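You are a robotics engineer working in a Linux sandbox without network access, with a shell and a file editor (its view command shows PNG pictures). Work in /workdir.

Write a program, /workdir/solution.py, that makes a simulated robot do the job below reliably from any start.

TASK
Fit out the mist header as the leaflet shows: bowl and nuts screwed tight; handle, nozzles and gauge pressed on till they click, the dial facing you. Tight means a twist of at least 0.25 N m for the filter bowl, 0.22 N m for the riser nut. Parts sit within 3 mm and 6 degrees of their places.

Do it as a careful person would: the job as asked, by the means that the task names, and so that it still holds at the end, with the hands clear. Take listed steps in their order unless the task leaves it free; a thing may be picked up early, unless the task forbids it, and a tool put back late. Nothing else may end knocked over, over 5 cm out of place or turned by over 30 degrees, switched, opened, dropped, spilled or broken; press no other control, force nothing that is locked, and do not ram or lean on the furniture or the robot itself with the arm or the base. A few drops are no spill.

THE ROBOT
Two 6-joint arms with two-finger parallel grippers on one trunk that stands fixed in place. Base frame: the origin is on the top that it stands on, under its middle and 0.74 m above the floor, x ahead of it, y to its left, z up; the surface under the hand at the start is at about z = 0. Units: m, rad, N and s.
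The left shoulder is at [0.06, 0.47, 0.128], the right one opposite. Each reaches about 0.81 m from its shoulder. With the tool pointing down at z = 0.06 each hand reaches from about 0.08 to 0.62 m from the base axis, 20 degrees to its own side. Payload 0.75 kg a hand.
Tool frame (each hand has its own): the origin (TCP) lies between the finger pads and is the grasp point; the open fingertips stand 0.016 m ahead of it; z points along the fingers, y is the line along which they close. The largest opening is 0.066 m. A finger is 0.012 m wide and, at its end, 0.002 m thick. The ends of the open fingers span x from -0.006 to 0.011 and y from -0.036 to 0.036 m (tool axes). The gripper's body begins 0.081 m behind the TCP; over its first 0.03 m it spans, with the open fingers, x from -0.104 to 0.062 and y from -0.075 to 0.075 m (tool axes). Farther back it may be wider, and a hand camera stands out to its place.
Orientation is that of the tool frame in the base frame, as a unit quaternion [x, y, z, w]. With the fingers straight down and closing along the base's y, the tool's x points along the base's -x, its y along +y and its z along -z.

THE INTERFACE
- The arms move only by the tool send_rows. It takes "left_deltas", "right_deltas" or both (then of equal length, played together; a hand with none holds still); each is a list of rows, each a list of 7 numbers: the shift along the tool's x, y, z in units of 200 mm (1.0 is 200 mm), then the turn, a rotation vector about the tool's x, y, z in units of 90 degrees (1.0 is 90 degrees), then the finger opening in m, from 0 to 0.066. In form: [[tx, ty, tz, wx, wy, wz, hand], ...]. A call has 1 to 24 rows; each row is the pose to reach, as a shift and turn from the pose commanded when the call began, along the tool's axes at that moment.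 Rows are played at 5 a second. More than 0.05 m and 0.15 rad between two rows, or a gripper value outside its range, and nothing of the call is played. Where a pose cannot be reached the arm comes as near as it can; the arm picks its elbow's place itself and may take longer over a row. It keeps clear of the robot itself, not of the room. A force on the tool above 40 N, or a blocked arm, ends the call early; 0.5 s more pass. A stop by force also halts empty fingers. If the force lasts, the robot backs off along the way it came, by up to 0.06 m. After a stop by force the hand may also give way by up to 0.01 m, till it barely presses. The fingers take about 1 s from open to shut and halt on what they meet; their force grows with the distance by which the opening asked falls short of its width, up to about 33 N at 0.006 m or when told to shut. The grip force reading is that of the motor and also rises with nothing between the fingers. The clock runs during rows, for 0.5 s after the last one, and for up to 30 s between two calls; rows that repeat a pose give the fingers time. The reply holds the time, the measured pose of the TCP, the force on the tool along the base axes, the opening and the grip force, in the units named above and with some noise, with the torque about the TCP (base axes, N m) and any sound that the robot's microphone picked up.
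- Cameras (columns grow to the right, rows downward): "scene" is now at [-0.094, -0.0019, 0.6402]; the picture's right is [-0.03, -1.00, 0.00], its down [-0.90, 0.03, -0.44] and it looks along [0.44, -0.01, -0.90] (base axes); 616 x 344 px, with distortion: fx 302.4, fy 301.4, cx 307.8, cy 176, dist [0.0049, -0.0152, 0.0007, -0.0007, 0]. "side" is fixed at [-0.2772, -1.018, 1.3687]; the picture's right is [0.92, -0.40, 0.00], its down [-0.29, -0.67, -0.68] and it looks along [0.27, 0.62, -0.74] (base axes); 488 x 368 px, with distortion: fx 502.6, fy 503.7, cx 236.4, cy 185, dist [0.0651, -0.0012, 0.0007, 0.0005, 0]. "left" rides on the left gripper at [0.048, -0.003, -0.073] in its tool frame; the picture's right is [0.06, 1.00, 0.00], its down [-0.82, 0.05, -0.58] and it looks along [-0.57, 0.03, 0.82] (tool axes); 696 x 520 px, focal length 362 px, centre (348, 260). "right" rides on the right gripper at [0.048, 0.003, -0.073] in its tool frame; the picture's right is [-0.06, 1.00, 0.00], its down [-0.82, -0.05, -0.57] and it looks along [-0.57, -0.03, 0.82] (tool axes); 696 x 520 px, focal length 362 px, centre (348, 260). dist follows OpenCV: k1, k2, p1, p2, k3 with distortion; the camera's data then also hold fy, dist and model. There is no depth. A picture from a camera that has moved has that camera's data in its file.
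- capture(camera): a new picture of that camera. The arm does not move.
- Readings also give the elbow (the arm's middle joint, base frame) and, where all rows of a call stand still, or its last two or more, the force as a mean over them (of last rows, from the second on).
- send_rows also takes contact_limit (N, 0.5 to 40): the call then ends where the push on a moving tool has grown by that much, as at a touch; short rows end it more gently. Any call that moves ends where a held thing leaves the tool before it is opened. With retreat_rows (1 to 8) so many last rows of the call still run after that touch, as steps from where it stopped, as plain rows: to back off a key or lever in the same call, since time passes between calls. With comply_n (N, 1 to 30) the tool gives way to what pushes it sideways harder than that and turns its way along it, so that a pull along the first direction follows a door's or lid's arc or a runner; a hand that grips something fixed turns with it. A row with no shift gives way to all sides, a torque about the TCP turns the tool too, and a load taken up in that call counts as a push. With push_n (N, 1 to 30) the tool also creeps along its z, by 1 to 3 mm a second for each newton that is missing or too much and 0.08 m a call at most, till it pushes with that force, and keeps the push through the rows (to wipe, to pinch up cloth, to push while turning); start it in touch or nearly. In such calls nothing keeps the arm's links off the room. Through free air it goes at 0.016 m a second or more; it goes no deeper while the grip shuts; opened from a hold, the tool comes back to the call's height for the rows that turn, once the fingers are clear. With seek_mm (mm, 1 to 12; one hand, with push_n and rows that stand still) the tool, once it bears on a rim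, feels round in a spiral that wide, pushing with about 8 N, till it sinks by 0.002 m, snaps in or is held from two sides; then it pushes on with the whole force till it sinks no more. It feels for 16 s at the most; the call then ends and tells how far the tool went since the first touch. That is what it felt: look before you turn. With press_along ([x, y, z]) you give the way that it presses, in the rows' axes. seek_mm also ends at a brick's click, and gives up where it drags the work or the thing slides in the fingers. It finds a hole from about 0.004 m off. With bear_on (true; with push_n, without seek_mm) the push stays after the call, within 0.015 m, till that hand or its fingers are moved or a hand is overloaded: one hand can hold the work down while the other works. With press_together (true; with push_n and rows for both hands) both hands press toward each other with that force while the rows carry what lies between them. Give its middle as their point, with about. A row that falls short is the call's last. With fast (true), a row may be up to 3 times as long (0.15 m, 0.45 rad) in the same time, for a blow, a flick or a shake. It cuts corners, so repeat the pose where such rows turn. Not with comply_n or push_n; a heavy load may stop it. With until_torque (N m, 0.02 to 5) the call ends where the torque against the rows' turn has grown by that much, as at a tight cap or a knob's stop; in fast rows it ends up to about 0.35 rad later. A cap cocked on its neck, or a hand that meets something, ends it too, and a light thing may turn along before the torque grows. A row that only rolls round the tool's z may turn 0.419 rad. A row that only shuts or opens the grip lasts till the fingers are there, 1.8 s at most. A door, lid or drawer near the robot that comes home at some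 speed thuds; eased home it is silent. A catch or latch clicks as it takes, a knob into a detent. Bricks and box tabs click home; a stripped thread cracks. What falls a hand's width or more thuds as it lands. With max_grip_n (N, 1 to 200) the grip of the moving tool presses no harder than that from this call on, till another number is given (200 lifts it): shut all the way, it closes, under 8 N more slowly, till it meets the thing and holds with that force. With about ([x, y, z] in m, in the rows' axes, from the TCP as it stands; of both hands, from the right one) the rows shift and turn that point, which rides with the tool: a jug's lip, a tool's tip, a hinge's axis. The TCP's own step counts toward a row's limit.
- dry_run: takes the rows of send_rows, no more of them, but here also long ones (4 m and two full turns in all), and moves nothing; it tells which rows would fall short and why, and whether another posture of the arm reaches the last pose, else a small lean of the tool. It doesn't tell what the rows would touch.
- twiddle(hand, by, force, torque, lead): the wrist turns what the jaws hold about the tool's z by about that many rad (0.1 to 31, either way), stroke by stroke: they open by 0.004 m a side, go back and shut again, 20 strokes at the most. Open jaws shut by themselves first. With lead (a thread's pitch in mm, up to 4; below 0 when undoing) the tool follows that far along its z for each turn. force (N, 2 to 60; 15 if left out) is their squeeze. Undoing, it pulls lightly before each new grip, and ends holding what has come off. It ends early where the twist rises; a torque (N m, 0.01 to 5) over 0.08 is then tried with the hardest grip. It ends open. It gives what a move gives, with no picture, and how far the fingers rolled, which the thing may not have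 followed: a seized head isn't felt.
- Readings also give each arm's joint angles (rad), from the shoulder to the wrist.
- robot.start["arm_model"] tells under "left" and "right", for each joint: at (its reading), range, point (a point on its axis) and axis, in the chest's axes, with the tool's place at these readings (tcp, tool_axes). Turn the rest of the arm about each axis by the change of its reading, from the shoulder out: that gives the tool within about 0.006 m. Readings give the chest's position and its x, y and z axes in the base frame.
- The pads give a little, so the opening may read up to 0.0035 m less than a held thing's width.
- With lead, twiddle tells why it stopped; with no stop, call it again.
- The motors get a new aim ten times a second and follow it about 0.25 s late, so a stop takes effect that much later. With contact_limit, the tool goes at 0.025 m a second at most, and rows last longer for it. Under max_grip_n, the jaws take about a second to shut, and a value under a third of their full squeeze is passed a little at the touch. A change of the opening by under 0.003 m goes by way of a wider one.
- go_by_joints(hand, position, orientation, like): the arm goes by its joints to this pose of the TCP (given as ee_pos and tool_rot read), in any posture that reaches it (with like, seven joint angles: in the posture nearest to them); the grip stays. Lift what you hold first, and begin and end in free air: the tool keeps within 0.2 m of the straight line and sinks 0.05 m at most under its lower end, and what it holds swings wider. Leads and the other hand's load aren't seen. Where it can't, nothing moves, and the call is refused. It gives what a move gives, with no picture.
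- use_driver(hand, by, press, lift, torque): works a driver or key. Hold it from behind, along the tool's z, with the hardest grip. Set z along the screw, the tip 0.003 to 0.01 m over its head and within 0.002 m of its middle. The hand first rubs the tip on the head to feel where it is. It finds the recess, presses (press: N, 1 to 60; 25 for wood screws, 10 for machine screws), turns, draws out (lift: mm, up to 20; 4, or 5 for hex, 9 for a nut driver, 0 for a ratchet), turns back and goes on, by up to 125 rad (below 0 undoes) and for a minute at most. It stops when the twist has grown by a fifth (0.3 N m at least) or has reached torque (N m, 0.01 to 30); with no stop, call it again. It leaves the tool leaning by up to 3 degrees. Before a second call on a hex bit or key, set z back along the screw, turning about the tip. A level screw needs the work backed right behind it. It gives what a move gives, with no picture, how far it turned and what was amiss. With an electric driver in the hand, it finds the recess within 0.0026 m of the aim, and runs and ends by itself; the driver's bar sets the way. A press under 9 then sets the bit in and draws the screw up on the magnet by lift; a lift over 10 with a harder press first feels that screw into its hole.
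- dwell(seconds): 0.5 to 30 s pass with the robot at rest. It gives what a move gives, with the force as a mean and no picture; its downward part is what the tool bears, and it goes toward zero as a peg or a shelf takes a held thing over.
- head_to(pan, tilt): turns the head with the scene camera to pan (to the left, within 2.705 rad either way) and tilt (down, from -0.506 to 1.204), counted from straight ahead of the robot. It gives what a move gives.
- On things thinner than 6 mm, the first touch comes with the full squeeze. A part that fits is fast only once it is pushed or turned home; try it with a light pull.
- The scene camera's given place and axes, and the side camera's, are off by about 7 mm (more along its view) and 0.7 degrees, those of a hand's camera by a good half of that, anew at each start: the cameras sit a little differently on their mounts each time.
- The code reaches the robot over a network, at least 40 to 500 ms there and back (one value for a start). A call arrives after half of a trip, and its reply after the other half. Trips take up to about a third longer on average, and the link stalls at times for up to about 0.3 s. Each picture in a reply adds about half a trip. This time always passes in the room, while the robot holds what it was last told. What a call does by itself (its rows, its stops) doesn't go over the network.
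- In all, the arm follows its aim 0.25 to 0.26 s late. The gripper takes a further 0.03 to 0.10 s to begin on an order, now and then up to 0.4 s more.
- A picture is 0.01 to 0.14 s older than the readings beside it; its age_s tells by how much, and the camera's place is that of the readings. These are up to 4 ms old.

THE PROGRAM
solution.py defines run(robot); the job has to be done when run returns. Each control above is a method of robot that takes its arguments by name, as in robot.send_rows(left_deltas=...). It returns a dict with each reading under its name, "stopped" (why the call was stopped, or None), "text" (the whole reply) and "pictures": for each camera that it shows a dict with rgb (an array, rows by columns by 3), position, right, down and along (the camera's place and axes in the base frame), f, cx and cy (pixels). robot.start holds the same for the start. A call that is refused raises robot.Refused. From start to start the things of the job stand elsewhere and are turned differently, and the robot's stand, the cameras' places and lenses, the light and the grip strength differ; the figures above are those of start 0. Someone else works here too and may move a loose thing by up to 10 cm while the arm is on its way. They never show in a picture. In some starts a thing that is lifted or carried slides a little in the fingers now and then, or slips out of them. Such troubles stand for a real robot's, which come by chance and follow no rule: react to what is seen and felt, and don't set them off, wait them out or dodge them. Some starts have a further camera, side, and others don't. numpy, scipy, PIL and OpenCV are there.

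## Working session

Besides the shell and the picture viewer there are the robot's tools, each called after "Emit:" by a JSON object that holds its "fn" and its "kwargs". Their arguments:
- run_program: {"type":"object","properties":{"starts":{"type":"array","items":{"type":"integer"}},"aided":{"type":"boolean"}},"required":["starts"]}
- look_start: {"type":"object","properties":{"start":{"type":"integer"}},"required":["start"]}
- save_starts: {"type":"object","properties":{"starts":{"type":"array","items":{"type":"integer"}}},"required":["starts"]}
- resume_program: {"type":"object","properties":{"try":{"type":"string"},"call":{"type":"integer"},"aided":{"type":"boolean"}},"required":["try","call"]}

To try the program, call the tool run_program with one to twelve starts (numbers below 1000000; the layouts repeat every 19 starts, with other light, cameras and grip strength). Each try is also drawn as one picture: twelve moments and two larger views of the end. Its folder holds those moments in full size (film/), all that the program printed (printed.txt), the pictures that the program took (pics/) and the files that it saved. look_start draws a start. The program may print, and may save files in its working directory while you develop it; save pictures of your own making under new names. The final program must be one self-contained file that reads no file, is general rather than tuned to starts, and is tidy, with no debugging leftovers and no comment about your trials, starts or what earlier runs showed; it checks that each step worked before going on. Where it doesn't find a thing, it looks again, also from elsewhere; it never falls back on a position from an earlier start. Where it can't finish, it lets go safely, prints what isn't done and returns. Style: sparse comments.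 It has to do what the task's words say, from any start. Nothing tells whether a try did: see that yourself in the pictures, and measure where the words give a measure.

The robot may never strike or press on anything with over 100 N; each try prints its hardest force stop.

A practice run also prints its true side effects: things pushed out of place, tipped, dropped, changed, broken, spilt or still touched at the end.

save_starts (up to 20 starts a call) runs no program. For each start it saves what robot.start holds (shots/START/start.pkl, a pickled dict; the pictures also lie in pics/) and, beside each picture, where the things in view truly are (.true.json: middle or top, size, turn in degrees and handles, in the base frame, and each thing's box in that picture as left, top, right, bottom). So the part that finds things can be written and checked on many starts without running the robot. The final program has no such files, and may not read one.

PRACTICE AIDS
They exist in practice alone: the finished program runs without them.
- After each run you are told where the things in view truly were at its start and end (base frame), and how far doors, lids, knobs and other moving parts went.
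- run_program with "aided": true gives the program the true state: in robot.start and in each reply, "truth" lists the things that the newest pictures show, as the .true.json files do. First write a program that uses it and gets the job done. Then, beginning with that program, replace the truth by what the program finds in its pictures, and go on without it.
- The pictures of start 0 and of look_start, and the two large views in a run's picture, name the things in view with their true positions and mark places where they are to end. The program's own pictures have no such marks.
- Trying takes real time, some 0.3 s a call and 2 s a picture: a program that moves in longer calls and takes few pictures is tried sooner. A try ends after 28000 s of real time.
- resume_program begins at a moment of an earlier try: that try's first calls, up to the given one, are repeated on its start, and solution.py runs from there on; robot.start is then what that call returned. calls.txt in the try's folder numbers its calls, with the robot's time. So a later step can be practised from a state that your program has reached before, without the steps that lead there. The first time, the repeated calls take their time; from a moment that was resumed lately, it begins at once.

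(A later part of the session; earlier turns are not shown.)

```bash
cd /workdir && cat src/a_geom.py src/b_shape.py src/c_parts.py
```

```text
"""Fits out the mist header: seal, screen, bowl, risers, nuts, nozzles, handle and gauge."""
from contextlib import suppress
from functools import lru_cache, partial
from itertools import permutations, product, takewhile

import cv2
import numpy as np
from scipy.spatial.transform import Rotation

MM = 1e-3
DEG = np.pi / 180
X, Y, Z = np.eye(3)
OPEN = 0.066


class Trouble(Exception):
    """A step went wrong; the more weight, the less sense in trying again."""

    def __init__(self, what, weight=1):
        super().__init__(what)
        self.weight = weight


# ---------------------------------------------------------------- geometry

def pose(at=(0, 0, 0), turn=(0, 0, 0)):
    """A 4 x 4 pose from a place and a rotation matrix or rotation vector."""
    turn = np.asarray(turn, float)
    out = np.eye(4)
    out[:3, :3] = turn if turn.ndim == 2 else cv2.Rodrigues(turn)[0]
    out[:3, 3] = at
    return out


def inverse(frame):
    return pose(-frame[:3, :3].T @ frame[:3, 3], frame[:3, :3].T)


def carry(frame, points):
    return np.asarray(points, float) @ frame[:3, :3].T + frame[:3, 3]


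def rotvec(frame):
    return Rotation.from_matrix(frame[:3, :3]).as_rotvec()


def unit(v):
    v = np.asarray(v, float)
    return v / np.maximum(np.linalg.norm(v, axis=-1, keepdims=True), 1e-12)


def norm(v):
    return np.linalg.norm(v, axis=-1)


def wrap(angle, period=2 * np.pi):
    return (angle + period / 2) % period - period / 2


def yaw_of(frame):
    return np.arctan2(frame[1, 0], frame[0, 0])


def upright(at, yaw=0.0):
    return pose(at, (0, 0, yaw))


def moved(frame, shift):
    return pose(frame[:3, 3] + shift, frame[:3, :3])


def twist(shift, turn, about):
    """The motion that turns about a point and then shifts."""
    out = pose(turn=turn)
    out[:3, 3] = about - out[:3, :3] @ about + shift
    return out


def nudged(frame, step):
    return twist(step[:3], step[3:], frame[:3, 3]) @ frame


def gap(a, b):
    """The shift and turn from pose a to pose b, along the base axes."""
    return np.r_[b[:3, 3] - a[:3, 3], rotvec(b @ inverse(a))]


def between(a, b, share):
    step = rotvec(inverse(a) @ b) * share
    return pose(a[:3, 3] + share * (b[:3, 3] - a[:3, 3]), a[:3, :3] @ pose(turn=step)[:3, :3])


def cheapest(options, default=(np.inf, None)):
    return min(options, key=lambda option: option[0], default=default)


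# ---------------------------------------------------------------- shapes

# Typical colours, in a light that shows the bench as "wood". No edge beside "any" is used.
COLOURS = {
    "wood": (158, 118, 78), "white": (185, 163, 144), "bore": (70, 66, 62),
    "black": (47, 40, 35), "hole": (15, 14, 13), "grey": (102, 94, 88),
    "slate": (72, 62, 54), "brass": (150, 108, 45), "screw": (62, 52, 42),
    "green": (58, 108, 52), "red": (150, 52, 42), "orange": (180, 92, 52),
    "blue": (55, 70, 103), "mesh": (101, 88, 77), "glass": (120, 108, 96),
    "steel": (135, 122, 112), "any": (0, 0, 0),
}
PAINT = {name: i for i, name in enumerate(COLOURS)}
PALETTE = np.array(list(COLOURS.values()), np.float32)
ALONG_X = np.array([[0, 0, 1], [1, 0, 0], [0, 1, 0]], float)
ALONG_Y = np.array([[0, 1, 0], [0, 0, 1], [1, 0, 0]], float)


class Shape:
    """A set of cylinders and boxes; each has a frame, half sizes, and paints for side and ends."""

    def __init__(self, frames=(), halves=(), boxy=(), paints=()):
        self.frames = np.array(frames, float).reshape(-1, 4, 4)
        self.halves = np.array(halves, float).reshape(-1, 3)
        self.boxy = np.array(boxy, bool)
        self.paints = np.array(paints, int).reshape(-1, 2)

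    def __len__(self):
        return len(self.boxy)

    def __add__(self, other):
        return Shape(*(np.concatenate(pair) for pair in zip(self.fields(), other.fields())))

    def fields(self):
        return self.frames, self.halves, self.boxy, self.paints

    def at(self, frame):
        return Shape(frame @ self.frames, self.halves, self.boxy, self.paints)

    def cast(self, origin, rays, shrink=0.0):
        """How far each ray goes till it hits, the paint there, and which solid that is."""
        turn = self.frames[:, :3, :3]
        o = np.einsum("nij,ni->nj", turn, origin - self.frames[:, :3, 3])[:, None]
        d = rays @ turn + 1e-12
        half = np.maximum(self.halves - shrink, 1e-6)[:, None]
        middle, reach = -o / d, np.abs(half / d)
        enter, leave = middle - reach, middle + reach
        a = d[..., 0] ** 2 + d[..., 1] ** 2
        b = d[..., 0] * o[..., 0] + d[..., 1] * o[..., 1]
        root = b * b - a * (o[..., 0] ** 2 + o[..., 1] ** 2 - half[..., 0] ** 2)
        chord = np.where(root > 0, np.sqrt(np.abs(root)) / a, -1.0)
        boxy = self.boxy[:, None]
        side_in = np.where(boxy, np.maximum(enter[..., 0], enter[..., 1]), -b / a - chord)
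        side_out = np.where(boxy, np.minimum(leave[..., 0], leave[..., 1]), -b / a + chord)
        first = np.maximum(side_in, enter[..., 2])
        first[(first > np.minimum(side_out, leave[..., 2])) | (first < 0)] = np.inf
        solid, ray = first.argmin(0), np.arange(len(rays))
        depth = first[solid, ray]
        paint = self.paints[solid, (enter[solid, ray, 2] > side_in[solid, ray]).astype(int)]
        return depth, np.where(np.isfinite(depth), paint, PAINT["wood"]), solid

    def edges(self, eye, step):
        """Points on all rims, corners and outlines as seen from eye, their tangents and solids."""
        points, tangents, solids = [], [], []
        for i, (frame, half, boxy, paints) in enumerate(zip(*self.fields())):
            if (paints == PAINT["any"]).all():
                continue
            p, t = box_edges(half, step) if boxy else cylinder_edges(
                half, carry(inverse(frame), eye), step)
            points.append(carry(frame, p))
            tangents.append(t @ frame[:3, :3].T)
            solids.append(np.full(len(p), i))
        return np.concatenate(points), np.concatenate(tangents), np.concatenate(solids)

    def cloud(self, step):
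        """Points all over the surfaces, about step apart."""
        points = [np.zeros((0, 3))]
        for frame, half, boxy, _ in zip(*self.fields()):
            runs = [np.linspace(-1, 1, int(2 * h / step) + (2 if boxy or i == 2 else 3)) for i, h in enumerate(half)]
            grid = np.stack(np.meshgrid(*runs), -1).reshape(-1, 3)
            grid = grid[np.abs(grid).max(1) == 1]
            if not boxy:
                grid[:, :2] = unit(grid[:, :2]) * np.abs(grid[:, :2]).max(1, keepdims=True)
            points.append(carry(frame, grid * half))
        return np.concatenate(points)

    def distances(self, points):
        """The distance from each solid to each point, below zero inside."""
        local = np.abs((points[None] - self.frames[:, None, :3, 3]) @ self.frames[:, :3, :3])
        out = local - self.halves[:, None]
        rounded = ~self.boxy
        out[rounded, :, 0] = norm(local[rounded, :, :2]) - self.halves[rounded, :1]
        out[rounded, :, 1] = -1.0
        return norm(np.maximum(out, 0)) + np.minimum(out.max(-1), 0)


def spread(half, step):
    count = max(int(2 * half / step), 1) if half > 0.4 * step else 0
    return (np.arange(count) + 0.5) / max(count, 1) * 2 * half - half


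def box_edges(half, step):
    points, tangents = [], []
    for axis in np.eye(3):
        u, v = np.roll(axis, 1), np.roll(axis, 2)
        run = spread(half @ axis, step)[:, None] * axis
        for corner in (u + v, u - v, v - u, -u - v):
            points.append(run + corner * half)
            tangents.append(np.tile(axis, (len(run), 1)))
    return np.concatenate(points), np.concatenate(tangents)


def cylinder_edges(half, eye, step):
    radius, _, height = half
    angle = np.linspace(0, 2 * np.pi, max(int(2 * np.pi * radius / step), 8), endpoint=False)
    ring = np.stack([np.cos(angle), np.sin(angle), 0 * angle], 1)
    ends = (height, -height) if height > 0.2 * MM else (height,)
    points = [ring * radius + end * Z for end in ends]
    tangents = [np.cross(Z, ring)] * len(ends)
    if norm(eye[:2]) > 1.02 * radius:
        run = spread(height, step)[:, None] * Z
        for side in (-1, 1):
            a = np.arctan2(eye[1], eye[0]) + side * np.arccos(radius / norm(eye[:2]))
            points.append(run + radius * np.array([np.cos(a), np.sin(a), 0]))
            tangents.append(np.tile(Z, (len(run), 1)))
    return np.concatenate(points), np.concatenate(tangents)


def solid(middle, turn, half, boxy, side, ends):
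    return Shape([pose(np.array(middle) * MM, turn)], [np.array(half) * MM], [boxy],
                 [(PAINT[side], PAINT[ends or side])])


def post(radius, z0, z1, side, ends=None, x=0, y=0):
    """An upright cylinder; sizes in mm, as in the helpers below."""
    return solid((x, y, (z0 + z1) / 2), np.eye(3), (radius, radius, (z1 - z0) / 2), False, side, ends)


def disc(radius, z, paint, x=0, y=0):
    return post(radius, z - 0.05, z + 0.05, paint, x=x, y=y)


def pipe(radius, x0, x1, z, side, ends=None):
    return solid(((x0 + x1) / 2, 0, z), ALONG_X, (radius, radius, (x1 - x0) / 2), False, side, ends)


def drum(radius, y0, y1, z, side, ends=None):
    return solid((0, (y0 + y1) / 2, z), ALONG_Y, (radius, radius, (y1 - y0) / 2), False, side, ends)


def block(low, high, side, ends=None):
    low, high = np.array(low, float), np.array(high, float)
    return solid((low + high) / 2, np.eye(3), (high - low) / 2, True, side, ends)


def joined(shapes):
    return sum(shapes, Shape())


# ---------------------------------------------------------------- the header and its parts

# The header's frame: origin on the bench under its middle, x along the pipe, y away from the robot.
VALVE_X, FILTER_X, GAUGE_X, STUB_XS, PIPE_Z = -190, -105, -25, (50, 120, 190), 42


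def header_shape():
    solids = [
        block((-245, -45, 0), (245, 45, 18), "wood"), pipe(13.75, -222, 219, PIPE_Z, "white"),
        pipe(16.15, -247.5, -222, PIPE_Z, "brass"), pipe(16.65, 216.8, 237.8, PIPE_Z, "white"),
        pipe(19.2, VALVE_X - 25.2, VALVE_X + 25.2, PIPE_Z, "white"),
        post(12.75, PIPE_Z, 66.4, "white", x=VALVE_X),
        block((VALVE_X - 4, -2.8, 66.4), (VALVE_X + 4, 2.8, 78.5), "brass"),
        post(26.6, 18, 40, "any", x=FILTER_X), post(27.65, 40, 63.7, "black", x=FILTER_X),
        post(20.2, 63.7, 79.4, "black", x=FILTER_X), post(19.75, 63.7, 81.4, "black", x=FILTER_X),
        disc(13.4, 81.4, "hole", x=FILTER_X), post(12.3, PIPE_Z, 60.2, "white", x=GAUGE_X),
        post(10.8, 60.2, 75.5, "brass", x=GAUGE_X), disc(6.6, 75.5, "bore", x=GAUGE_X)]
    solids += [pipe(16.7, x - 20.1, x + 20.1, PIPE_Z, "white") for x in (GAUGE_X, *STUB_XS)]
    for x in STUB_XS:
        solids += [post(12.1, PIPE_Z, 76.3, "white", x=x), post(11.45, PIPE_Z, 79.55, "white", x=x),
                   disc(6.4, 79.55, "bore", x=x)]
    for x in (-149, 12, 155):
        solids += [pipe(15.2, x - 5.8, x + 5.8, PIPE_Z, "grey"),
                   block((x - 5.1, -25.4, 18), (x + 5.1, 25.4, 29.4), "slate")]
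    solids += [disc(3.95, 18.3, "screw", x, y) for x in (-232.1, 232.1) for y in (-32.1, 32.1)]
    return joined(solids)


HEADER = header_shape()


class Kind:
    """A kind of part. Its frame has the origin under its foot and z up, as it is fitted.

    The fingers take it width wide at the height grip, with the point that lies ahead of the TCP.
    It waits with its foot at the height stand. On the header its foot comes to the first edge at
    the height mouth, and slides freely till it is travel short of its seat. All in mm.
    """

    def __init__(self, name, solids, width, grip, ahead, mouth, seat, travel=0, stand=0,
                 clicks=False, tight=0.0, period=0.0, play=16):
        self.name, self.shape = name, joined(solids)
        self.clicks, self.tight, self.period = clicks, tight, period
        self.width, self.grip, self.ahead, self.mouth, self.seat, self.travel, self.stand = np.array(
            [width, grip, ahead, mouth, seat, travel, stand]) * MM
        self.cloud = self.shape.cloud(12 * MM)
        self.height, self.radius = self.cloud[:, 2].max(), norm(self.cloud[:, :2]).max()
        self.opening = min(self.width + play * MM, OPEN)
        self.clearing = self.height - self.grip - self.ahead + 24 * MM
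        self.entry = self.mouth - self.seat


SEAL = Kind("seal", [post(26.95, 1.7, 4.3, "orange"), disc(21, 4.3, "wood")],
            width=54, grip=2.5, ahead=8.5, mouth=81.4, seat=63.7, travel=9, stand=18)
SCREEN = Kind("screen", [post(12.55, 1.5, 11.5, "blue"), post(12.05, 11.5, 69.1, "mesh"),
                         post(12.55, 69.1, 77, "blue"), disc(9.3, 77, "hole")],
              width=25, grip=66, ahead=5, mouth=81.4, seat=64, travel=1)
BOWL = Kind("bowl", [post(26.85, 1.4, 24.6, "black"), post(24.5, 24.6, 76.4, "glass"),
                     post(21, 76.4, 84.6, "glass")],
            width=49, grip=50, ahead=5, mouth=142, seat=69, travel=10, tight=0.25)
RISER = Kind("riser", [post(5.9, 0, 14.9, "black"), post(11, 14.9, 17.8, "black"),
                       post(5.9, 17.8, 84.5, "black"), post(4.3, 84.5, 92.4, "black"),
                       post(3.05, 92.4, 95.2, "black")],
             width=12, grip=72, ahead=5, mouth=79.55, seat=66, travel=1, stand=8)
NUT = Kind("nut", [post(17.35, 1.6, 18, "grey"), post(16.9, 18, 19.4, "grey"), disc(6.6, 19.4, "hole")],
           width=35, grip=12, ahead=9, mouth=161, seat=69, travel=7.5, tight=0.22)
NOZZLE = Kind("nozzle", [post(9.33, 0.9, 18.6, "green"), post(1.6, 18.6, 29.7, "green"),
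                         post(8.35, 29.7, 32.1, "green")],
              width=19, grip=12, ahead=8, mouth=161, seat=150.5, travel=7, clicks=True)
HANDLE = Kind("handle", [block((-x, -y, 0), (x, y, z), "red")
                         for x, y, z in ((28.8, 5.75, 20), (27.9, 6.6, 20), (27.9, 5.75, 20.9))],
              width=14, grip=13, ahead=10, mouth=78.5, seat=66, travel=6, clicks=True, period=np.pi)
GAUGE = Kind("gauge", [drum(24.7, -8, 9.8, 56.2, "black"), drum(22.7, 9.8, 11.8, 56.2, "black"),
                       drum(25.4, -13.5, -8, 56.2, "steel"), drum(25.3, -13.6, -13.5, 56.2, "wood"),
                       drum(22.8, -13.7, -13.6, 56.2, "white"), drum(1.75, -13.9, -13.6, 57.7, "black"),
                       post(4.8, 0.9, 17.9, "brass"), post(8.3, 17.9, 24, "brass"), post(5, 24, 54, "brass")],
             width=50, grip=56, ahead=9, mouth=75.5, seat=60, travel=7, clicks=True, period=2 * np.pi, play=10)

# The leaflet's steps, in order: a kind of part and where along the pipe they go.
STEPS = {SEAL: [FILTER_X], SCREEN: [FILTER_X], BOWL: [FILTER_X], RISER: STUB_XS, NUT: STUB_XS,
         NOZZLE: STUB_XS, HANDLE: [VALVE_X], GAUGE: [GAUGE_X]}

# The leaflet leans back from the line of its foot. The robot's body is its mast and the arms' feet.
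LEAFLET = block((-210, 0, 0), (210, 3, 297), "white").at(pose(turn=-26.8 * DEG * X))
BODY = joined([post(radius, 0, top, "any", x=60, y=y) for y in (470, -470) for radius, top in ((110, 15), (78, 160))]
              + [post(60, 0, 65, "any", x=-5), post(36, 50, 400, "any").at(pose(turn=-18 * DEG * Y))])
```

```bash
cd /workdir && cat src/i_arm.py src/k_plan.py
```

```text
# ---------------------------------------------------------------- moving an arm

def dead_band(joints):
    """A joint stays put while its aim leads it by its sag, give or take its friction."""
    upper, fore = np.sin(joints[1]), np.sin(joints[1] + joints[2])
    sag = np.array([0, -16.6 * upper - 10.8 * fore, -9.7 * fore, 0, -1, 0])
    return sag * 1e-3, (np.array([4, 3, 4, 1.5, 1.5, 3]) + 0.5 * np.abs(sag)) * 1e-3


def pulled_in(chain, tool, reach):
    """The pose, shifted level toward the shoulder till the wrist is within reach of it."""
    wrist = chain.wrist(tool)
    excess = norm(wrist[:2]) - np.sqrt(max(reach ** 2 - wrist[2] ** 2, 0.02))
    return moved(tool, -max(excess, 0) * unit(wrist * (1, 1, 0)))


def sweep(chain, start, goal, shift=0.03, turn=0.11, samples=8):
    """Joint angles from start to goal, in steps that shift and turn the tool by no more than that."""
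    tools = [chain.forward(joints) for joints in np.linspace(start, goal, samples + 1)]
    steps = np.array([gap(a, b) for a, b in zip(tools, tools[1:])])
    count = int(samples * max(norm(steps[:, :3]).max() / shift, norm(steps[:, 3:]).max() / turn)) + 1
    return list(np.linspace(start, goal, count + 1)[1:])


class Arm:
    """Moves a hand to true poses, and keeps track of the aim that the motors have.

    load is the thing in the fingers, and held its pose in the tool frame.
    """

    def __init__(self, robot, hand):
        self.robot, self.hand, self.side = robot, hand, 1 if hand == "left" else -1
        self.chain = Chain(robot.start["arm_model"][hand], robot.start["chest position"])
        self.misreading = Misreading(self.chain)
        self.mount = camera_mount(hand)
        self.opening, self.load, self.held, self.clicked = OPEN, None, None, False
        self.read(robot.start)

    def read(self, reply):
        """Takes in a reply; the aim is then only a guess, unless the caller knows it."""
        joints = self.chain.from_reading(reply[self.hand + "_joint angles"])
        tool, jacobian = self.chain.jacobian(joints)
        slope, miss = jacobian[:3], reply[self.hand + "_ee_pos"] - tool[:3, 3]
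        self.joints = joints + slope.T @ np.linalg.solve(slope @ slope.T + 0.05 * np.eye(3), miss)
        self.gap, self.force, self.torque = (
            np.array(reply[self.hand + key]) for key in ("_finger_gap", "_force", "_ft_torque"))
        self.aim, self.sure = self.joints, False
        return reply

    def true_pose(self, joints):
        return nudged(self.chain.forward(joints), self.misreading.error(joints))

    @property
    def tool(self):
        return self.true_pose(self.joints)

    @property
    def shape(self):
        """The arm's links and its gripper, with some to spare."""
        lean = pose(self.chain.shoulder, Z * self.joints[0]) @ pose(turn=Y * self.joints[1])
        fore = lean @ pose(Z * self.chain.upper, Y * self.joints[2])
        return (block((-75, -45, 0), (45, 45, 340), "any").at(lean) + post(42, -30, 320, "any").at(fore)
                + gripper(self.gap).at(self.tool))

    def solve(self, tool, spare=0.0, rounds=3):
        """The joint readings at which the tool truly has this pose, or None."""
        joints = self.chain.solve(pulled_in(self.chain, tool, 0.595), -1e-3)
        for _ in range(rounds):
            if joints is not None:
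                joints = self.chain.solve(nudged(tool, -self.misreading.error(joints)), spare)
        return joints

    def set_aim(self, aim):
        """Gives the motors their aim outright; rows only shift it, and their small errors add up."""
        aim = np.clip(aim, *self.chain.limits)
        tool = self.chain.forward(aim)
        try:
            reply = self.read(self.robot.go_by_joints(
                hand=self.hand, position=tool[:3, 3].tolist(),
                orientation=Rotation.from_matrix(tool[:3, :3]).as_quat().tolist(),
                like=self.chain.to_reading(aim)))
        except self.robot.Refused:
            return
        if not reply["stopped"]:
            self.aim, self.sure = aim, True

    def regain_aim(self):
        self.set_aim(self.joints + dead_band(self.joints)[0])

    def settle(self, goal, within):
        """Corrects the last few millimetres, mainly sideways; tells how far off the tool stays."""
        for left in range(4, -1, -1):
            joints, miss = self.solve(goal), norm(gap(self.tool, goal)[:3] * (1, 1, 0.4))
            if joints is None or miss < within or miss > 15 * MM or not left:
                return miss
            way = np.sign(joints - self.joints) * (np.abs(joints - self.joints) > 0.7e-3)
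            sag, friction = dead_band(joints)
            self.set_aim(joints + sag + way * np.maximum(friction, way * (self.aim - self.joints - sag)))

    def send(self, aims, **options):
        start, sure = inverse(self.chain.forward(self.aim)), self.sure
        steps = [start @ self.chain.forward(aim) for aim in aims]
        rows = [[*(s[:3, 3] / 0.2).tolist(), *(rotvec(s) / (np.pi / 2)).tolist(), float(self.opening)]
                for s in steps]
        try:
            reply = self.read(self.robot.send_rows(**{self.hand + "_deltas": rows}, **options))
        except self.robot.Refused as refusal:
            self.sure = False
            raise Trouble(f"a move was refused ({refusal})") from None
        self.clicked |= any(sound in reply["text"] for sound in ("heard: snap", "heard: click"))
        halted = reply["stopped"] or "out of reach" in reply["text"]
        if not halted:
            self.aim, self.sure = aims[-1], sure
        if self.load and (self.gap < self.load.kind.width - 6 * MM or "left the tool" in reply["text"]):
            name, self.load = self.load.kind.name, None
            raise Trouble(f"the {name} slipped out of the fingers")
        if halted and not (reply["stopped"] and "until_torque" in options):
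            raise Trouble(reply["stopped"] or "the arm can't get there")
        return reply

    def play(self, path, **options):
        """Takes the joints along path, each led by its sag and friction; tells if it went all the way."""
        if any(joints is None for joints in path):
            raise Trouble("the place is out of reach")
        aims, joints = [self.aim], self.joints
        for goal in path:
            step = np.where(np.abs(goal - joints) > 1e-3, goal - joints, 0)
            joints = joints + step
            sag, friction = dead_band(joints)
            aims += sweep(self.chain, aims[-1], joints + sag + np.sign(step) * friction, 0.045, 0.14, 1)
        return not any(self.send(aims[i:i + 24], **options)["stopped"] for i in range(1, len(aims), 24))

    def straight(self, start, goal, step):
        """Joint angles along a line, with None where it is out of reach."""
        miss = gap(start, goal)
        count = int(max(norm(miss[:3]) / step, norm(miss[3:]) / 0.08)) + 1
        return [self.solve(between(start, goal, (i + 1) / count)) for i in range(count)]

    def line(self, goal, step=6 * MM):
        return self.play(self.straight(self.tool, goal, step))

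    def relax(self):
        self.play([self.joints])

    def fingers(self, opening):
        self.opening = opening
        self.send([self.aim])

    def look(self):
        view = View(self.robot.capture(camera=self.hand)["pictures"][self.hand])
        view.camera = self.tool @ self.mount
        hide_fingers(view, self.tool, self.gap)
        return view

    def find_mount(self, picture):
        """Finds how the camera sits from the open fingers in its picture."""
        view = View(picture)
        view.camera = camera_mount(self.hand)
        found = max((fit(view, finger_outline(self.gap).at, pose(view.camera[:3, 2] * depth * MM),
                         doubt(np.eye(4), 6, 0.4), view.eye, 45, (10, 6, 4, 2.5, 2))
                     for depth in range(-12, 13, 3)), key=lambda option: option.share)
        if found.good(0.8):
            self.mount = inverse(found.frame) @ view.camera
        return found.good(0.8)

    def find_self(self, view, header, around):
        """Corrects the tool's pose, and the view's, by where the header shows among things around."""
        tool = self.tool
        held = self.load.kind.shape.at(tool @ self.held) if self.load else Shape()
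        found = fit(view, lambda frame: outline(view, HEADER.at(frame), around.at(frame @ inverse(header)) + held),
                    header, self.misreading.weight(self.joints), about=tool[:3, 3],
                    search=50, reaches=(12, 8, 6, 4, 2.5, 2, 2))
        if found.good(0.55, 100):
            error = gap(self.chain.forward(self.joints), header @ inverse(found.frame) @ tool)
            self.misreading.learn(self.joints, error, found.weight)
            view.camera = self.tool @ self.mount
        return found.good(0.55, 100)

    def find_load(self, view, around):
        """Finds how the load sits in the fingers: about as before, unless it has plainly slid."""
        kind, tool = self.load.kind, self.tool
        guess, roll = tool @ self.held, 5 if kind is GAUGE else 1
        firm, slid = (
            fit(view, lambda frame: outline(view, kind.shape.at(frame), around, spacing=3), guess,
                doubt(tool, shift, turn), about=carry(guess, Z * kind.grip), search=search, reaches=reaches)
            for shift, turn, search, reaches in (((0.8, 0.3, 0.5), (0.4 * roll, 0.6, 0.3), 0, (4, 3, 2, 2)),
                                                 ((4, 0.5, 4), (roll, 3, 0.5), 30, (12, 8, 6, 4, 3, 2, 2))))
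        oddness = norm(gap(firm.frame, slid.frame) / np.repeat((4 * MM, 3 * DEG), 3)) ** 2
        found = slid if slid.count > (1.15 + 0.1 * oddness) * firm.count + 5 else firm
        if found.good(0.4):
            self.held = inverse(tool) @ found.frame
        return found.good(0.4)


# ---------------------------------------------------------------- planning

DOWN = np.diag([-1.0, 1.0, -1.0])
PAD_X = 2 * MM
TILTS = np.array([0, 7, -7, 14, -14, 21, -21, 28, -28]) * DEG
RELAY_COST, HOPELESS = 3.0, 25.0


def grasp(kind, yaw, tilt, roll=0.0):
    """The tool's pose in a part's frame; with tilt above zero the camera's side is the lower."""
    return (upright(Z * kind.grip, yaw) @ pose(turn=X * roll) @ pose(turn=-Y * tilt)
            @ pose(turn=DOWN) @ pose((-PAD_X, 0, -kind.ahead)))


def backed(tool, distance):
    """The tool's pose so far up, along the fingers' pads."""
    return moved(tool, distance * unit(Z - tool[2, 1] * tool[:3, 1]))


def twins(frame, period):
    """The poses in which a part looks the same."""
    return [frame @ pose(turn=Z * yaw) for yaw in np.arange(0, 6.28, period or 15 * DEG)]


def room(body, tool, cloud):
    """How far each solid of body, carried by the tool, keeps from the cloud and the bench."""
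    near = carry(inverse(tool), cloud[norm(cloud - carry(tool, -0.08 * Z)) < 0.19])
    frames = tool @ body.frames
    above = frames[:, 2, 3] - (np.abs(frames[:, 2, :3]) * body.halves).sum(1) + 4 * MM
    return np.minimum(body.distances(near).min(1, initial=0.1), above)


def crowding(rooms):
    """The cost of passing things that closely; the gripper's body wants more room than its fingers."""
    scale = np.where(np.arange(len(rooms)) < 5, 7 * MM, 3 * MM)
    return np.exp(-np.maximum(rooms, -0.01) / scale).max() * 5 + 20 * (rooms.min() < 0)


def strain(arm, tools):
    """The cost of the postures for these poses; infinite if one is out of reach."""
    cost = 0.0
    for tool in tools:
        joints = arm.solve(tool, 0.1, rounds=1)
        if joints is None:
            return np.inf
        cost = max(cost, (np.exp(-(joints[2] - 0.25) / 0.15) + np.exp(-(joints[4] - 0.3) / 0.2)
                          + np.exp((joints[2] - 2.6) / 0.1) + 0.1 * (joints[5] / 2) ** 2))
    return cost


def beside(cloud, kind, seat):
    """The cloud without what a part sits on or over."""
    local = carry(inverse(seat), cloud)
    return cloud[(norm(local[:, :2]) > 0.03) | (local[:, 2] > kind.height)]


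def leaning(angle):
    return 0.5 * (angle / (14 * DEG)) ** 2


def holds(kind, in_relay=False):
    """The ways to hold a part, with their costs. The gauge goes across its rim, its stem in view."""
    if kind is GAUGE:
        return [(leaning(tilt - 12 * DEG) + 0.6 * leaning(roll) + 0.3 * (yaw < 0), grasp(kind, yaw, tilt, roll))
                for yaw, tilt, roll in product((np.pi / 2, -np.pi / 2), TILTS, TILTS)]
    shifts = [(0.0, 0 * Z)]
    if kind is SEAL:
        shifts += [(1.8, 5 * MM * Z)]
    if kind is HANDLE and in_relay:
        shifts += [(0.9, 18 * MM * X), (0.9, -18 * MM * X)]
    return [(cost + leaning(tilt), pose(shift) @ grasp(kind, 0, tilt))
            for (cost, shift), tilt in product(shifts, TILTS)]


class Move:
    """One carry: arm takes the thing, seen as frame, with hold; it goes to the place x or to spot."""

    def __init__(self, arm, thing, frame, hold, x=None, spot=None):
        self.arm, self.thing, self.frame, self.hold, self.x, self.spot = arm, thing, frame, hold, x, spot


class Planner:
    """Chooses parts, arms and grasps, and shuns tool poses that have given trouble."""

    def __init__(self, bench, arms):
        self.bench, self.arms, self.shunned = bench, arms, []

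    def qualms(self, arm, tool):
        misses = [gap(tool, other) for hand, other in self.shunned if hand is arm]
        return sum(2 * np.exp(-(norm(miss[:3]) / 0.04) ** 2 - (norm(miss[3:]) / 0.6) ** 2) for miss in misses)

    def best_twin(self, arm, kind, frames, hold, rise, cloud, facing=0.0):
        """The cheapest of frames to hold a part at, and up to rise above: (cost, frame)."""
        body, options = gripper(kind.opening), []
        for frame in frames:
            tool = frame @ hold
            cost = self.qualms(arm, tool) + facing * (1 + tool[0, 0])
            options.append((cost + strain(arm, [tool, moved(tool, rise * Z)]), frame))
        best = (np.inf, None)
        for cost, frame in sorted(options, key=lambda option: option[0]):
            if cost >= best[0]:
                break
            tool = frame @ hold
            cost += max(crowding(room(body, passed, cloud))
                        for passed in (tool, backed(tool, rise / 2), backed(tool, rise), moved(tool, rise * Z)))
            best = cheapest([best, (cost, frame)])
        return best

    def taking(self, thing, arm, hold, more=np.zeros((0, 3))):
        kind, cloud = thing.kind, np.vstack([self.bench.cloud(thing), more])
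        return self.best_twin(arm, kind, twins(thing.frame, kind.period), hold, kind.clearing, cloud)

    def fitting(self, kind, x, arm, hold):
        seat = self.bench.seat(kind, x)
        return self.best_twin(arm, kind, twins(seat, kind.period), hold, max(kind.entry + 12 * MM, kind.clearing),
                              beside(self.bench.cloud(), kind, seat), 0.2)

    def best_hold(self, options, *costs):
        """The arm and the one of the holds for which the costs are least: (cost, (arm, hold))."""
        best = (np.inf, None)
        for cost, hold in sorted(options, key=lambda option: option[0]):
            for arm in self.arms:
                total = cost
                for price in costs:
                    total += price(arm, hold)[0] if total < best[0] else 0
                best = cheapest([best, (total, (arm, hold))])
        return best

    def next_move(self, kind, xs):
        """The next carry toward filling the places xs: straight there, or to a spot on the way."""
        things = [thing for thing in self.bench.loose if thing.kind is kind]
        taking = {thing: remembered(partial(self.taking, thing)) for thing in things}
        fitting = {x: remembered(partial(self.fitting, kind, x)) for x in xs}

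        @lru_cache(None)
        def way(thing, x):
            direct, choice = self.best_hold(holds(kind), taking[thing], fitting[x])
            if direct < RELAY_COST:
                return direct, choice
            halves = self.best_hold(holds(thing.kind, True), taking[thing])[0] + self.best_hold(holds(kind), fitting[x])[0]
            return cheapest([(direct, choice), (halves + RELAY_COST, None)])

        pairings = [list(zip(some, order)) for some in permutations(things, min(len(things), len(xs)))
                    for order in permutations(xs, len(some))]
        pairs = min(pairings, key=lambda pairs: sum(min(way(*pair)[0], 100) for pair in pairs))
        thing, x = min(pairs, key=lambda pair: way(*pair)[0])
        cost, choice = way(thing, x)
        if cost > HOPELESS:
            raise Trouble(f"there is no room to handle the {kind.name}")
        if choice is None:
            return self.relay(thing, [x])
        return Move(choice[0], thing, taking[thing](*choice)[1], choice[1], x=x)

    def relay(self, thing, xs):
        arm, hold = self.best_hold(holds(thing.kind, True), partial(self.taking, thing))[1]
        return Move(arm, thing, self.taking(thing, arm, hold)[1], hold, spot=self.free_spot(thing, arm, hold, xs))

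    def hemmed_in(self, thing):
        """Whether the parts that are fitted before a thing would leave little room to take it."""
        earlier = list(STEPS)[:list(STEPS).index(thing.kind) + 1]
        more = np.vstack([carry(self.bench.seat(kind, x), kind.cloud) for kind in earlier for x in STEPS[kind]])
        if norm(more[:, :2] - thing.frame[:2, 3]).min() > 0.13:
            return False
        now, later = (self.best_hold(holds(thing.kind, True), partial(self.taking, thing, more=cloud))[0]
                      for cloud in (more[:0], more))
        return now < HOPELESS and later > now + RELAY_COST

    def free_spot(self, thing, arm, hold, xs):
        """A pose on the open bench where arm can stand a thing, on its way to one of the places xs."""
        kind, cloud, options = thing.kind, self.bench.cloud(thing), []
        taker = min((self.best_hold(holds(kind), partial(self.fitting, kind, x)) for x in xs),
                    key=lambda option: option[0])[1]
        taker, next_hold = taker or (arm, hold)
        for at in GRID[35:130:6, 55:260:6].reshape(-1, 3):
            tool = upright(at) @ grasp(kind, 0, 0)
            far = max(norm(hand.chain.wrist(tool)) for hand in (arm, taker))
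            free = norm(cloud[:, :2] - at[:2]).min() - kind.radius
            if far < 0.6 and free > 12 * MM and carry(inverse(self.bench.header), at)[1] < -0.1:
                cost = np.exp((far - 0.57) / 0.02) + 3 * np.exp(-free / 0.02) + np.exp((0.14 - norm(at)) / 0.03)
                options.append((cost, upright(at)))
        best = (np.inf, None)
        for cost, spot in sorted(options, key=lambda option: option[0])[:8]:
            for frame in twins(spot, 30 * DEG) if kind.period else [spot]:
                put, goal = self.best_twin(arm, kind, twins(frame, kind.period), hold, kind.clearing, cloud)
                take = self.best_twin(taker, kind, twins(frame, kind.period), next_hold, kind.clearing, cloud)[0]
                best = cheapest([best, (cost + put + min(take, 10), goal)])
        if best[0] > HOPELESS:
            raise Trouble(f"there is no free spot for the {kind.name}")
        return best[1]

    def stroke(self, kind, seat):
        """The best way to turn a part: arm, tilt, the yaws about seat to turn between, and one to come in at."""
        body, cloud = gripper(kind.width + 10 * MM), beside(self.bench.cloud(), kind, seat)
        yaws, best = np.arange(128) * np.pi / 32, (np.inf, None)

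        def roll(arm, tool):
            joints = [arm.solve(moved(tool, up * Z), 0.08, rounds=2) for up in (-2 * MM, kind.travel)]
            if any(angles is None for angles in joints) or crowding(room(body, tool, cloud)) > 3.3:
                return np.nan
            return joints[0][5]

        for tilt, arm in product(TILTS, self.arms):
            lean = leaning(tilt)
            if lean + 0.5 > best[0]:
                break
            rolls = np.tile([roll(arm, seat @ grasp(kind, yaw, tilt)) for yaw in yaws[:64]], 2)
            for run in np.split(yaws, np.flatnonzero(~(np.abs(np.diff(rolls)) < 1)) + 1):
                if len(run) > 3:
                    tools = [(yaw, seat @ grasp(kind, yaw, tilt)) for yaw in run[::2]]
                    entering, yaw = cheapest([
                        (strain(arm, [moved(tool, (kind.entry + 12 * MM) * Z)]) + self.qualms(arm, tool)
                         + crowding(room(body, tool, cloud)), yaw) for yaw, tool in tools])
                    cost = lean + 3 / (run[-1] - run[0]) + 0.3 * entering
                    best = cheapest([best, (cost, (arm, tilt, run[0], run[-1], yaw))])
        if best[1] is None:
            raise Trouble(f"there is no room to turn the {kind.name}")
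        return best[1]


def remembered(price):
    known = {}

    def recall(arm, hold):
        key = (arm, hold.tobytes())
        if key not in known:
            known[key] = price(arm, hold)
        return known[key]
    return recall


def reachable(path):
    return list(takewhile(lambda joints: joints is not None, path))


def route(arm, goal, cloud):
    """A path to goal that goes up, over and down, well clear of things."""
    start, body = arm.tool, gripper(max(arm.opening, arm.gap))
    if arm.load:
        body += arm.load.kind.shape.at(arm.held)

    def over(end, height, reach):
        rise = height - end[2, 3]
        return pulled_in(arm.chain, moved(end, Z * rise), max(
            reach, norm(arm.chain.wrist(end)) - 0.3 * rise - 0.585 + reach))

    best, lowest = (np.inf, None), max(start[2, 3], goal[2, 3])
    for reach in (0.585, 0.5, 0.4):
        for height in np.arange(lowest, max(lowest + 0.01, 0.33), 0.03):
            if best[0] < 0.01 * (height - lowest) / (10 * MM) + 0.3:
                break
            top = over(goal, height, reach)
            up = [arm.joints] + reachable(arm.straight(start, over(start, height, reach), 20 * MM))
            down = reachable([arm.solve(goal)] + arm.straight(goal, top, 15 * MM))[::-1]
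            if not down:
                raise Trouble("the place is out of reach")
            across, down = sweep(arm.chain, up[-1], down[0]), down[1:]
            cost = 0.01 * (len(up) + len(across) + len(down))
            for joints in across + up + down:
                if cost < best[0]:
                    tool = arm.true_pose(joints)
                    away = min(norm(tool[:3, 3] - end[:3, 3]) for end in (start, goal))
                    spare = room(body, tool, cloud).min()
                    cost += np.exp(-max(spare, -0.01) / min(1 * MM + 0.1 * away, 8 * MM)) * min(away / 0.02, 1) * 4
            best = cheapest([best, (cost, up[1:] + across + down)])
    return best[1]
```

```bash
cd /workdir && cat src/f_kin.py src/g_fingers.py src/j_bench.py
```

```text
# ---------------------------------------------------------------- kinematics

class Chain:
    """One arm: waist, shoulder, elbow and a wrist whose axes meet. At zero it points straight up."""

    def __init__(self, model, chest):
        self.used = [i for i, axis in enumerate(model["axis"]) if norm(axis) > 0.5]
        points, axes, at, limits = (np.array(model[k])[self.used] for k in ("point", "axis", "at", "range"))
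        upper, fore, hand = points[2] - points[1], points[4] - points[2], model["tcp"] - points[4]
        lean = np.arctan2(upper @ np.cross(axes[1], Z), upper[2]) - at[1]
        self.signs = np.sign([axes[0] @ Z, 1, 1, axes[3] @ fore, 1, axes[5] @ hand])
        self.zero = np.array([0, lean, -lean, 0, 0, 0])
        self.limits = np.sort(limits.T * self.signs + self.zero, axis=0)
        self.shoulder = points[1] + chest
        self.upper, self.fore, self.hand = norm(upper), norm(fore), norm(hand)

    def from_reading(self, angles):
        return np.array(angles)[self.used] * self.signs + self.zero

    def to_reading(self, joints):
        angles = np.zeros(7)
        angles[self.used] = (joints - self.zero) * self.signs
        return angles.tolist()

    def jacobian(self, joints):
        """The tool's pose, and how it shifts and turns with each joint."""
        frame, points, axes = pose(self.shoulder), [], []
        lengths = (0, self.upper, self.fore, 0, self.hand, 0)
        for axis, angle, length in zip((Z, Y, Y, Z, Y, Z), joints, lengths):
            points.append(frame[:3, 3])
            axes.append(frame[:3, :3] @ axis)
            frame = frame @ pose(turn=axis * angle) @ pose(Z * length)
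        return frame, np.vstack([np.cross(axes, frame[:3, 3] - points).T, np.transpose(axes)])

    def forward(self, joints):
        return self.jacobian(joints)[0]

    def wrist(self, tool):
        return tool[:3, 3] - self.hand * tool[:3, 2] - self.shoulder

    def solve(self, tool, spare=0.0):
        """The joint angles for a pose; None unless all lie spare rad within their limits."""
        x, y, z = wrist = self.wrist(tool)
        cosine = (wrist @ wrist - self.upper ** 2 - self.fore ** 2) / (2 * self.upper * self.fore)
        if abs(cosine) > np.cos(0.06 + 1.5 * spare):
            return None
        waist, elbow = np.arctan2(y, x), np.arccos(cosine)
        shoulder = np.arctan2(np.hypot(x, y), z) - np.arctan2(
            self.fore * np.sin(elbow), self.upper + self.fore * cosine)
        turn = (inverse(pose(turn=Z * waist) @ pose(turn=Y * (shoulder + elbow))) @ tool)[:3, :3]
        joints = np.array([waist, shoulder, elbow, np.arctan2(turn[1, 2], turn[0, 2]),
                           np.arccos(np.clip(turn[2, 2], -1, 1)), np.arctan2(turn[2, 1], -turn[2, 0])])
        inside = (joints > self.limits[0] + spare) & (joints < self.limits[1] - spare)
        return joints if inside.all() else None


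class Misreading:
    """How far the tool truly lies from its reading, learnt from pictures of the header.

    The unknowns are offsets of the joints, of the arm's foot and of the tool. What they
    leave unexplained in the latest picture is added near that posture.
    """

    def __init__(self, chain):
        self.chain = chain
        sigma = np.r_[np.array([1.0, 0.5, 0.7, 2.5, 2.5, 2.5]) * DEG, 10 * MM, 10 * MM, 4 * MM,
                      np.full(3, 1.5 * MM), np.full(2, 0.4 * DEG)]
        self.offsets, self.spread = np.zeros(len(sigma)), np.diag(sigma ** 2)
        self.rest = np.linalg.inv(doubt(np.eye(4), 0.9, 0.25))
        self.latest, self.left_over = np.zeros(6), np.zeros(6)

    def terms(self, joints):
        tool, jacobian = self.chain.jacobian(joints)
        axes = np.kron(np.eye(2), tool[:3, :3])
        return np.hstack([jacobian, np.eye(6)[:, :3], axes[:, :5]])

    def error(self, joints):
        near = np.exp(-(norm(joints - self.latest) / 0.8) ** 4)
        return self.terms(joints) @ self.offsets + near * self.left_over

    def weight(self, joints):
        terms = self.terms(joints)
        return np.linalg.inv(terms @ self.spread @ terms.T + 2 * self.rest)

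    def learn(self, joints, error, weight):
        terms = self.terms(joints)
        noise = self.rest + np.linalg.inv(weight + doubt(np.eye(4), 100, 30))
        if norm(joints - self.latest) < 0.15:
            noise = 10 * noise
        gain = self.spread @ terms.T @ np.linalg.inv(terms @ self.spread @ terms.T + noise)
        self.offsets = self.offsets + gain @ (error - terms @ self.offsets)
        self.spread = self.spread - gain @ terms @ self.spread
        self.latest, self.left_over = joints, error - terms @ self.offsets


# ---------------------------------------------------------------- the fingers in the hand camera

# Corners of one finger's outline in mm, in tool axes; y counts from its pad.
TIP_NEAR, TIP_FAR = np.array([8.92, 0.18, 16.68]), np.array([-1.13, -0.14, 15.91])
BACK_NEAR, BACK_FAR = np.array([14.74, 15.57, -15.0]), np.array([-19.93, 5.12, -35.0])
FINGER = np.array([TIP_NEAR, (18.4, 25.2, -35), (18.4, 70, -35), (10, 70, -65),
                   (-27.3, 7.2, -55.4), TIP_FAR])


def finger_points(points, opening, side):
    return (points * MM + Y * opening / 2) * (1, side, 1)


def finger_outline(opening):
    points, tangents = [], []
    for side in (1, -1):
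        for a, b, run in ((BACK_NEAR, TIP_NEAR, np.linspace(0, 0.95, 40)),
                          (TIP_NEAR, TIP_FAR, np.linspace(0.15, 0.85, 8)),
                          (TIP_FAR, BACK_FAR, np.linspace(0.04, 1, 40))):
            points.append(finger_points(a + run[:, None] * (b - a), opening, side))
            tangents.append(np.tile(unit(b - a) * (side, 1, side), (len(run), 1)))
    change = (PALETTE[PAINT["black"]] - PALETTE[PAINT["wood"]]) @ TONES.T
    points = np.vstack(points)
    return Outline(points, np.vstack(tangents), np.tile(change, (len(points), 1)))


def hide_fingers(view, tool, opening):
    mask = np.zeros(view.free.shape, np.uint8)
    for side in (1, -1):
        corners = view.project(carry(tool, finger_points(FINGER, opening, side)))
        cv2.fillPoly(mask, [np.round(corners).astype(np.int32)], 1)
    view.free = cv2.dilate(mask, np.ones((7, 7), np.uint8)) == 0


def camera_mount(hand):
    """Where the hand camera is meant to sit, in the tool frame."""
    sin, cos = np.sin(34.85 * DEG), np.cos(34.85 * DEG)
    axes = np.array([[0, 1, 0], [-cos, 0, -sin], [-sin, 0, cos]]).T
    return pose(turn=Z * (-3.43 if hand == "left" else 3.43) * DEG) @ pose((0.048, 0, -0.073), axes)


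def gripper(opening):
    """The gripper as boxes in the tool frame: five for its body, then those of the fingers."""
    boxes = [((-25, -78, -111), (30, 78, -81)), ((30, -14, -105), (62, 14, -69)),
             ((-106, -30, -160), (-45, 30, -105)), ((-30, -30, -230), (35, 30, -111)),
             ((-60, -30, -160), (-30, 30, -111))]
    pad = opening / MM / 2
    for x0, x1, thick, z0, z1 in ((-27, 33, 32, -81, -40), (-20, 21, 25, -40, -25), (-15, 17, 18.5, -25, -12),
                                  (-10, 14, 13, -12, -2), (-7, 12, 9, -2, 7), (-4, 10.5, 5, 7, 16)):
        boxes += [((x0, pad, z0), (x1, pad + thick, z1)), ((x0, -pad - thick, z0), (x1, -pad, z1))]
    return joined(block(low, high, "any") for low, high in boxes)


# ---------------------------------------------------------------- what is on the bench

class Thing:
    """A part; its place is known to about unsure mm. On a thread, it has been turned so far."""

    def __init__(self, kind, frame, unsure=2.0):
        self.kind, self.frame, self.unsure, self.turned = kind, frame, unsure, 0.0

    @property
    def shape(self):
        return self.kind.shape.at(self.frame)

    @property
    def cloud(self):
        return carry(self.frame, self.kind.cloud)


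class Bench:
    """The header, the parts that are loose or fitted, and the stands that parts wait on."""

    def __init__(self, header, leaflet):
        self.header = header
        self.fixtures = HEADER.at(header) + BODY + LEAFLET.at(leaflet)
        self.fixed = self.fixtures.cloud(16 * MM)
        self.loose, self.fitted, self.stands = [], [], {}

    def shapes(self, without=None):
        return joined(thing.shape for thing in self.loose + self.fitted if thing is not without)

    def cloud(self, without=None):
        things = [thing.cloud for thing in self.loose + self.fitted if thing is not without]
        return np.vstack([self.fixed, *self.stands.values(), *things])

    def seat(self, kind, x):
        return self.header @ pose((x * MM, 0, kind.seat))

    def missing(self, kind):
        return len(STEPS[kind]) - sum(thing.kind is kind for thing in self.loose + self.fitted)

    def match(self, view, thing, far, rise=0.3, lean=0.2, guess=None):
        """Fits a thing that is up to about far mm off, rise mm in height and lean degrees."""
        kind, guess = thing.kind, thing.frame if guess is None else guess
        around = self.fixtures + self.shapes(thing)
        stand = post(30, -8, 14, "wood") if kind is RISER and guess[2, 3] < 0.02 else Shape()
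        scale = view.f * MM / norm(guess[:3, 3] - view.eye)
        return fit(view, lambda frame: outline(view, kind.shape.at(frame), around + stand.at(frame), 2 + (scale > 1)),
                   guess, doubt(upright(guess[:3, 3]), (far, far, rise), (lean, lean, 20 if kind.period else 0.01)),
                   search=int(min(1.5 * far * scale, 40)), reaches=(8, 5, 3, 2, 2) if scale > 1 else (4, 3, 2, 2))

    def clear_pixels(self, view, without=None):
        return uncovered(view, self.fixtures + self.shapes(without))

    def check(self, view, thing, rise=0.3):
        """Updates a loose thing from a view, and forgets it where it is plainly gone."""
        clear = self.clear_pixels(view, thing)
        pixels = view.project(thing.cloud[None])
        if lookup(view.free.astype(np.float32), pixels).mean() < 0.5:
            return False
        guesses = [thing.frame]
        if thing.kind.stand and thing.unsure > 6:
            guesses = [pose((*thing.frame[:2, 3], z), thing.frame[:3, :3]) for z in (thing.kind.stand, 0)]
        found = max((self.match(view, thing, max(thing.unsure, 6), rise, guess=guess) for guess in guesses),
                    key=lambda option: option.share + 5 * option.frame[2, 3])
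        likeness = resemblance(view, thing.kind.shape.at(found.frame), np.zeros((1, 3)), clear)[0]
        hidden = lookup(clear, pixels).mean() < 0.8
        if found.good(0.25, 12) and likeness > 0.4 or hidden and found.good(0.55, 15):
            unsure = 20 * norm(found.frame[:3, 3] - view.eye) + view.unsure
            if unsure < thing.unsure + 3 or norm(gap(thing.frame, found.frame)[:3]) > 2 * unsure * MM:
                thing.frame, thing.unsure = levelled(thing.frame, found.frame), unsure
            return True
        if not hidden and likeness < 0.3:
            self.loose.remove(thing)
        return False

    def search(self, view, without=()):
        """Adds the missing parts that show in a view, the plainest first."""
        clear, options = self.clear_pixels(view), []
        for kind in STEPS:
            if self.missing(kind) > (kind in without):
                for _, frame in sightings(view, kind, stances(kind), clear):
                    found = self.match(view, Thing(kind, frame), 4)
                    options.append((found.share * (1 - 10 * (kind.stand - frame[2, 3])), Thing(kind, levelled(frame, found.frame), 10 + view.unsure)))
        while options:
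            options = [(share, thing) for share, thing in options if self.missing(thing.kind) > (thing.kind in without)
                       and all(norm(thing.frame[:2, 3] - other.frame[:2, 3]) > 0.8 * (thing.kind.radius + other.kind.radius)
                               for other in self.loose)]
            worth = [share * resemblance(view, thing.shape, np.zeros((1, 3)), clear)[0] for share, thing in options]
            if max(worth, default=0) < 0.27:
                break
            self.loose.append(options.pop(np.argmax(worth))[1])
            clear = self.clear_pixels(view)
        self.note_rest(view)
        self.note_block(view)

    def update(self, view, sought=None):
        """Takes in a view; the thing sought is forgotten unless it shows."""
        for thing in list(self.loose):
            if norm(thing.frame[:3, 3] - view.eye) < 0.42 or view.unsure:
                if not self.check(view, thing) and thing is sought and thing in self.loose:
                    self.loose.remove(thing)
        self.search(view)

    def on_stand(self, kind):
        return [thing.frame[:3, 3] * (1, 1, 0) for thing in self.loose
                if thing.kind is kind and abs(thing.frame[2, 3] - kind.stand) < 4 * MM]

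    def note_rest(self, view):
        """The seal waits on two rails; which way they run shows through it from close by."""
        for at in self.on_stand(SEAL):
            rest = post(52, 0, 6, "wood").at(upright(at))
            run = np.arange(-18, 18.1, 0.5) * MM
            patch = np.stack(np.meshgrid(run, run, [0.0], indexing="ij"), -1)[:, :, 0]
            pixels = view.project(at + SEAL.stand * Z + patch)
            if norm(at - view.eye) < 0.3 and view.shows(pixels).all():
                across = np.dot((1, 1j), np.reshape(np.gradient(lookup(view.tones[..., 0], pixels)), (2, -1)))
                doubled = across[norm(patch).ravel() < 17 * MM] ** 2
                width = 21 if abs(doubled.sum()) > 0.4 * abs(doubled).sum() else 42
                rest += block((-width, -42, 0), (width, 42, 18), "wood").at(upright(at, np.angle(doubled.sum()) / 2))
            elif SEAL in self.stands and norm(self.stands[SEAL][:, :2].mean(0) - at[:2]) < 20 * MM:
                return
            self.stands[SEAL] = rest.cloud(7 * MM)

    def note_block(self, view):
        """The risers wait in a block that has a spare hole at its long end."""
        risers = self.on_stand(RISER)
        if len(risers) == 3 and RISER not in self.stands:
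            middle = np.mean(risers, 0)
            way = unit(max(risers, key=lambda at: norm(at - middle)) - middle)
            holes = middle + 22 * MM * Z + np.array([[way], [-way]]) * np.linspace(0.108, 0.122, 9)[:, None]
            dark = (1 - view.likeness(PAINT["wood"])) * self.clear_pixels(view)
            way = way * (1, -1)[lookup(dark, view.project(holes)).max(1).argmax()]
            self.stands[RISER] = block((-70, -30, 0), (140, 30, 22), "wood").at(
                upright(middle, np.arctan2(way[1], way[0]))).cloud(12 * MM)


def stances(kind):
    """The poses, about the origin, in which a part may be found."""
    yaws = np.arange(0, kind.period, np.pi / 4) if kind.period else [0]
    return [upright(Z * height, yaw) for yaw in yaws for height in {kind.stand, 0.0}]


def levelled(before, after):
    """The pose after, but leaning just as before did."""
    return pose(after[:3, 3], (pose(turn=Z * gap(before, after)[5]) @ before)[:3, :3])
```

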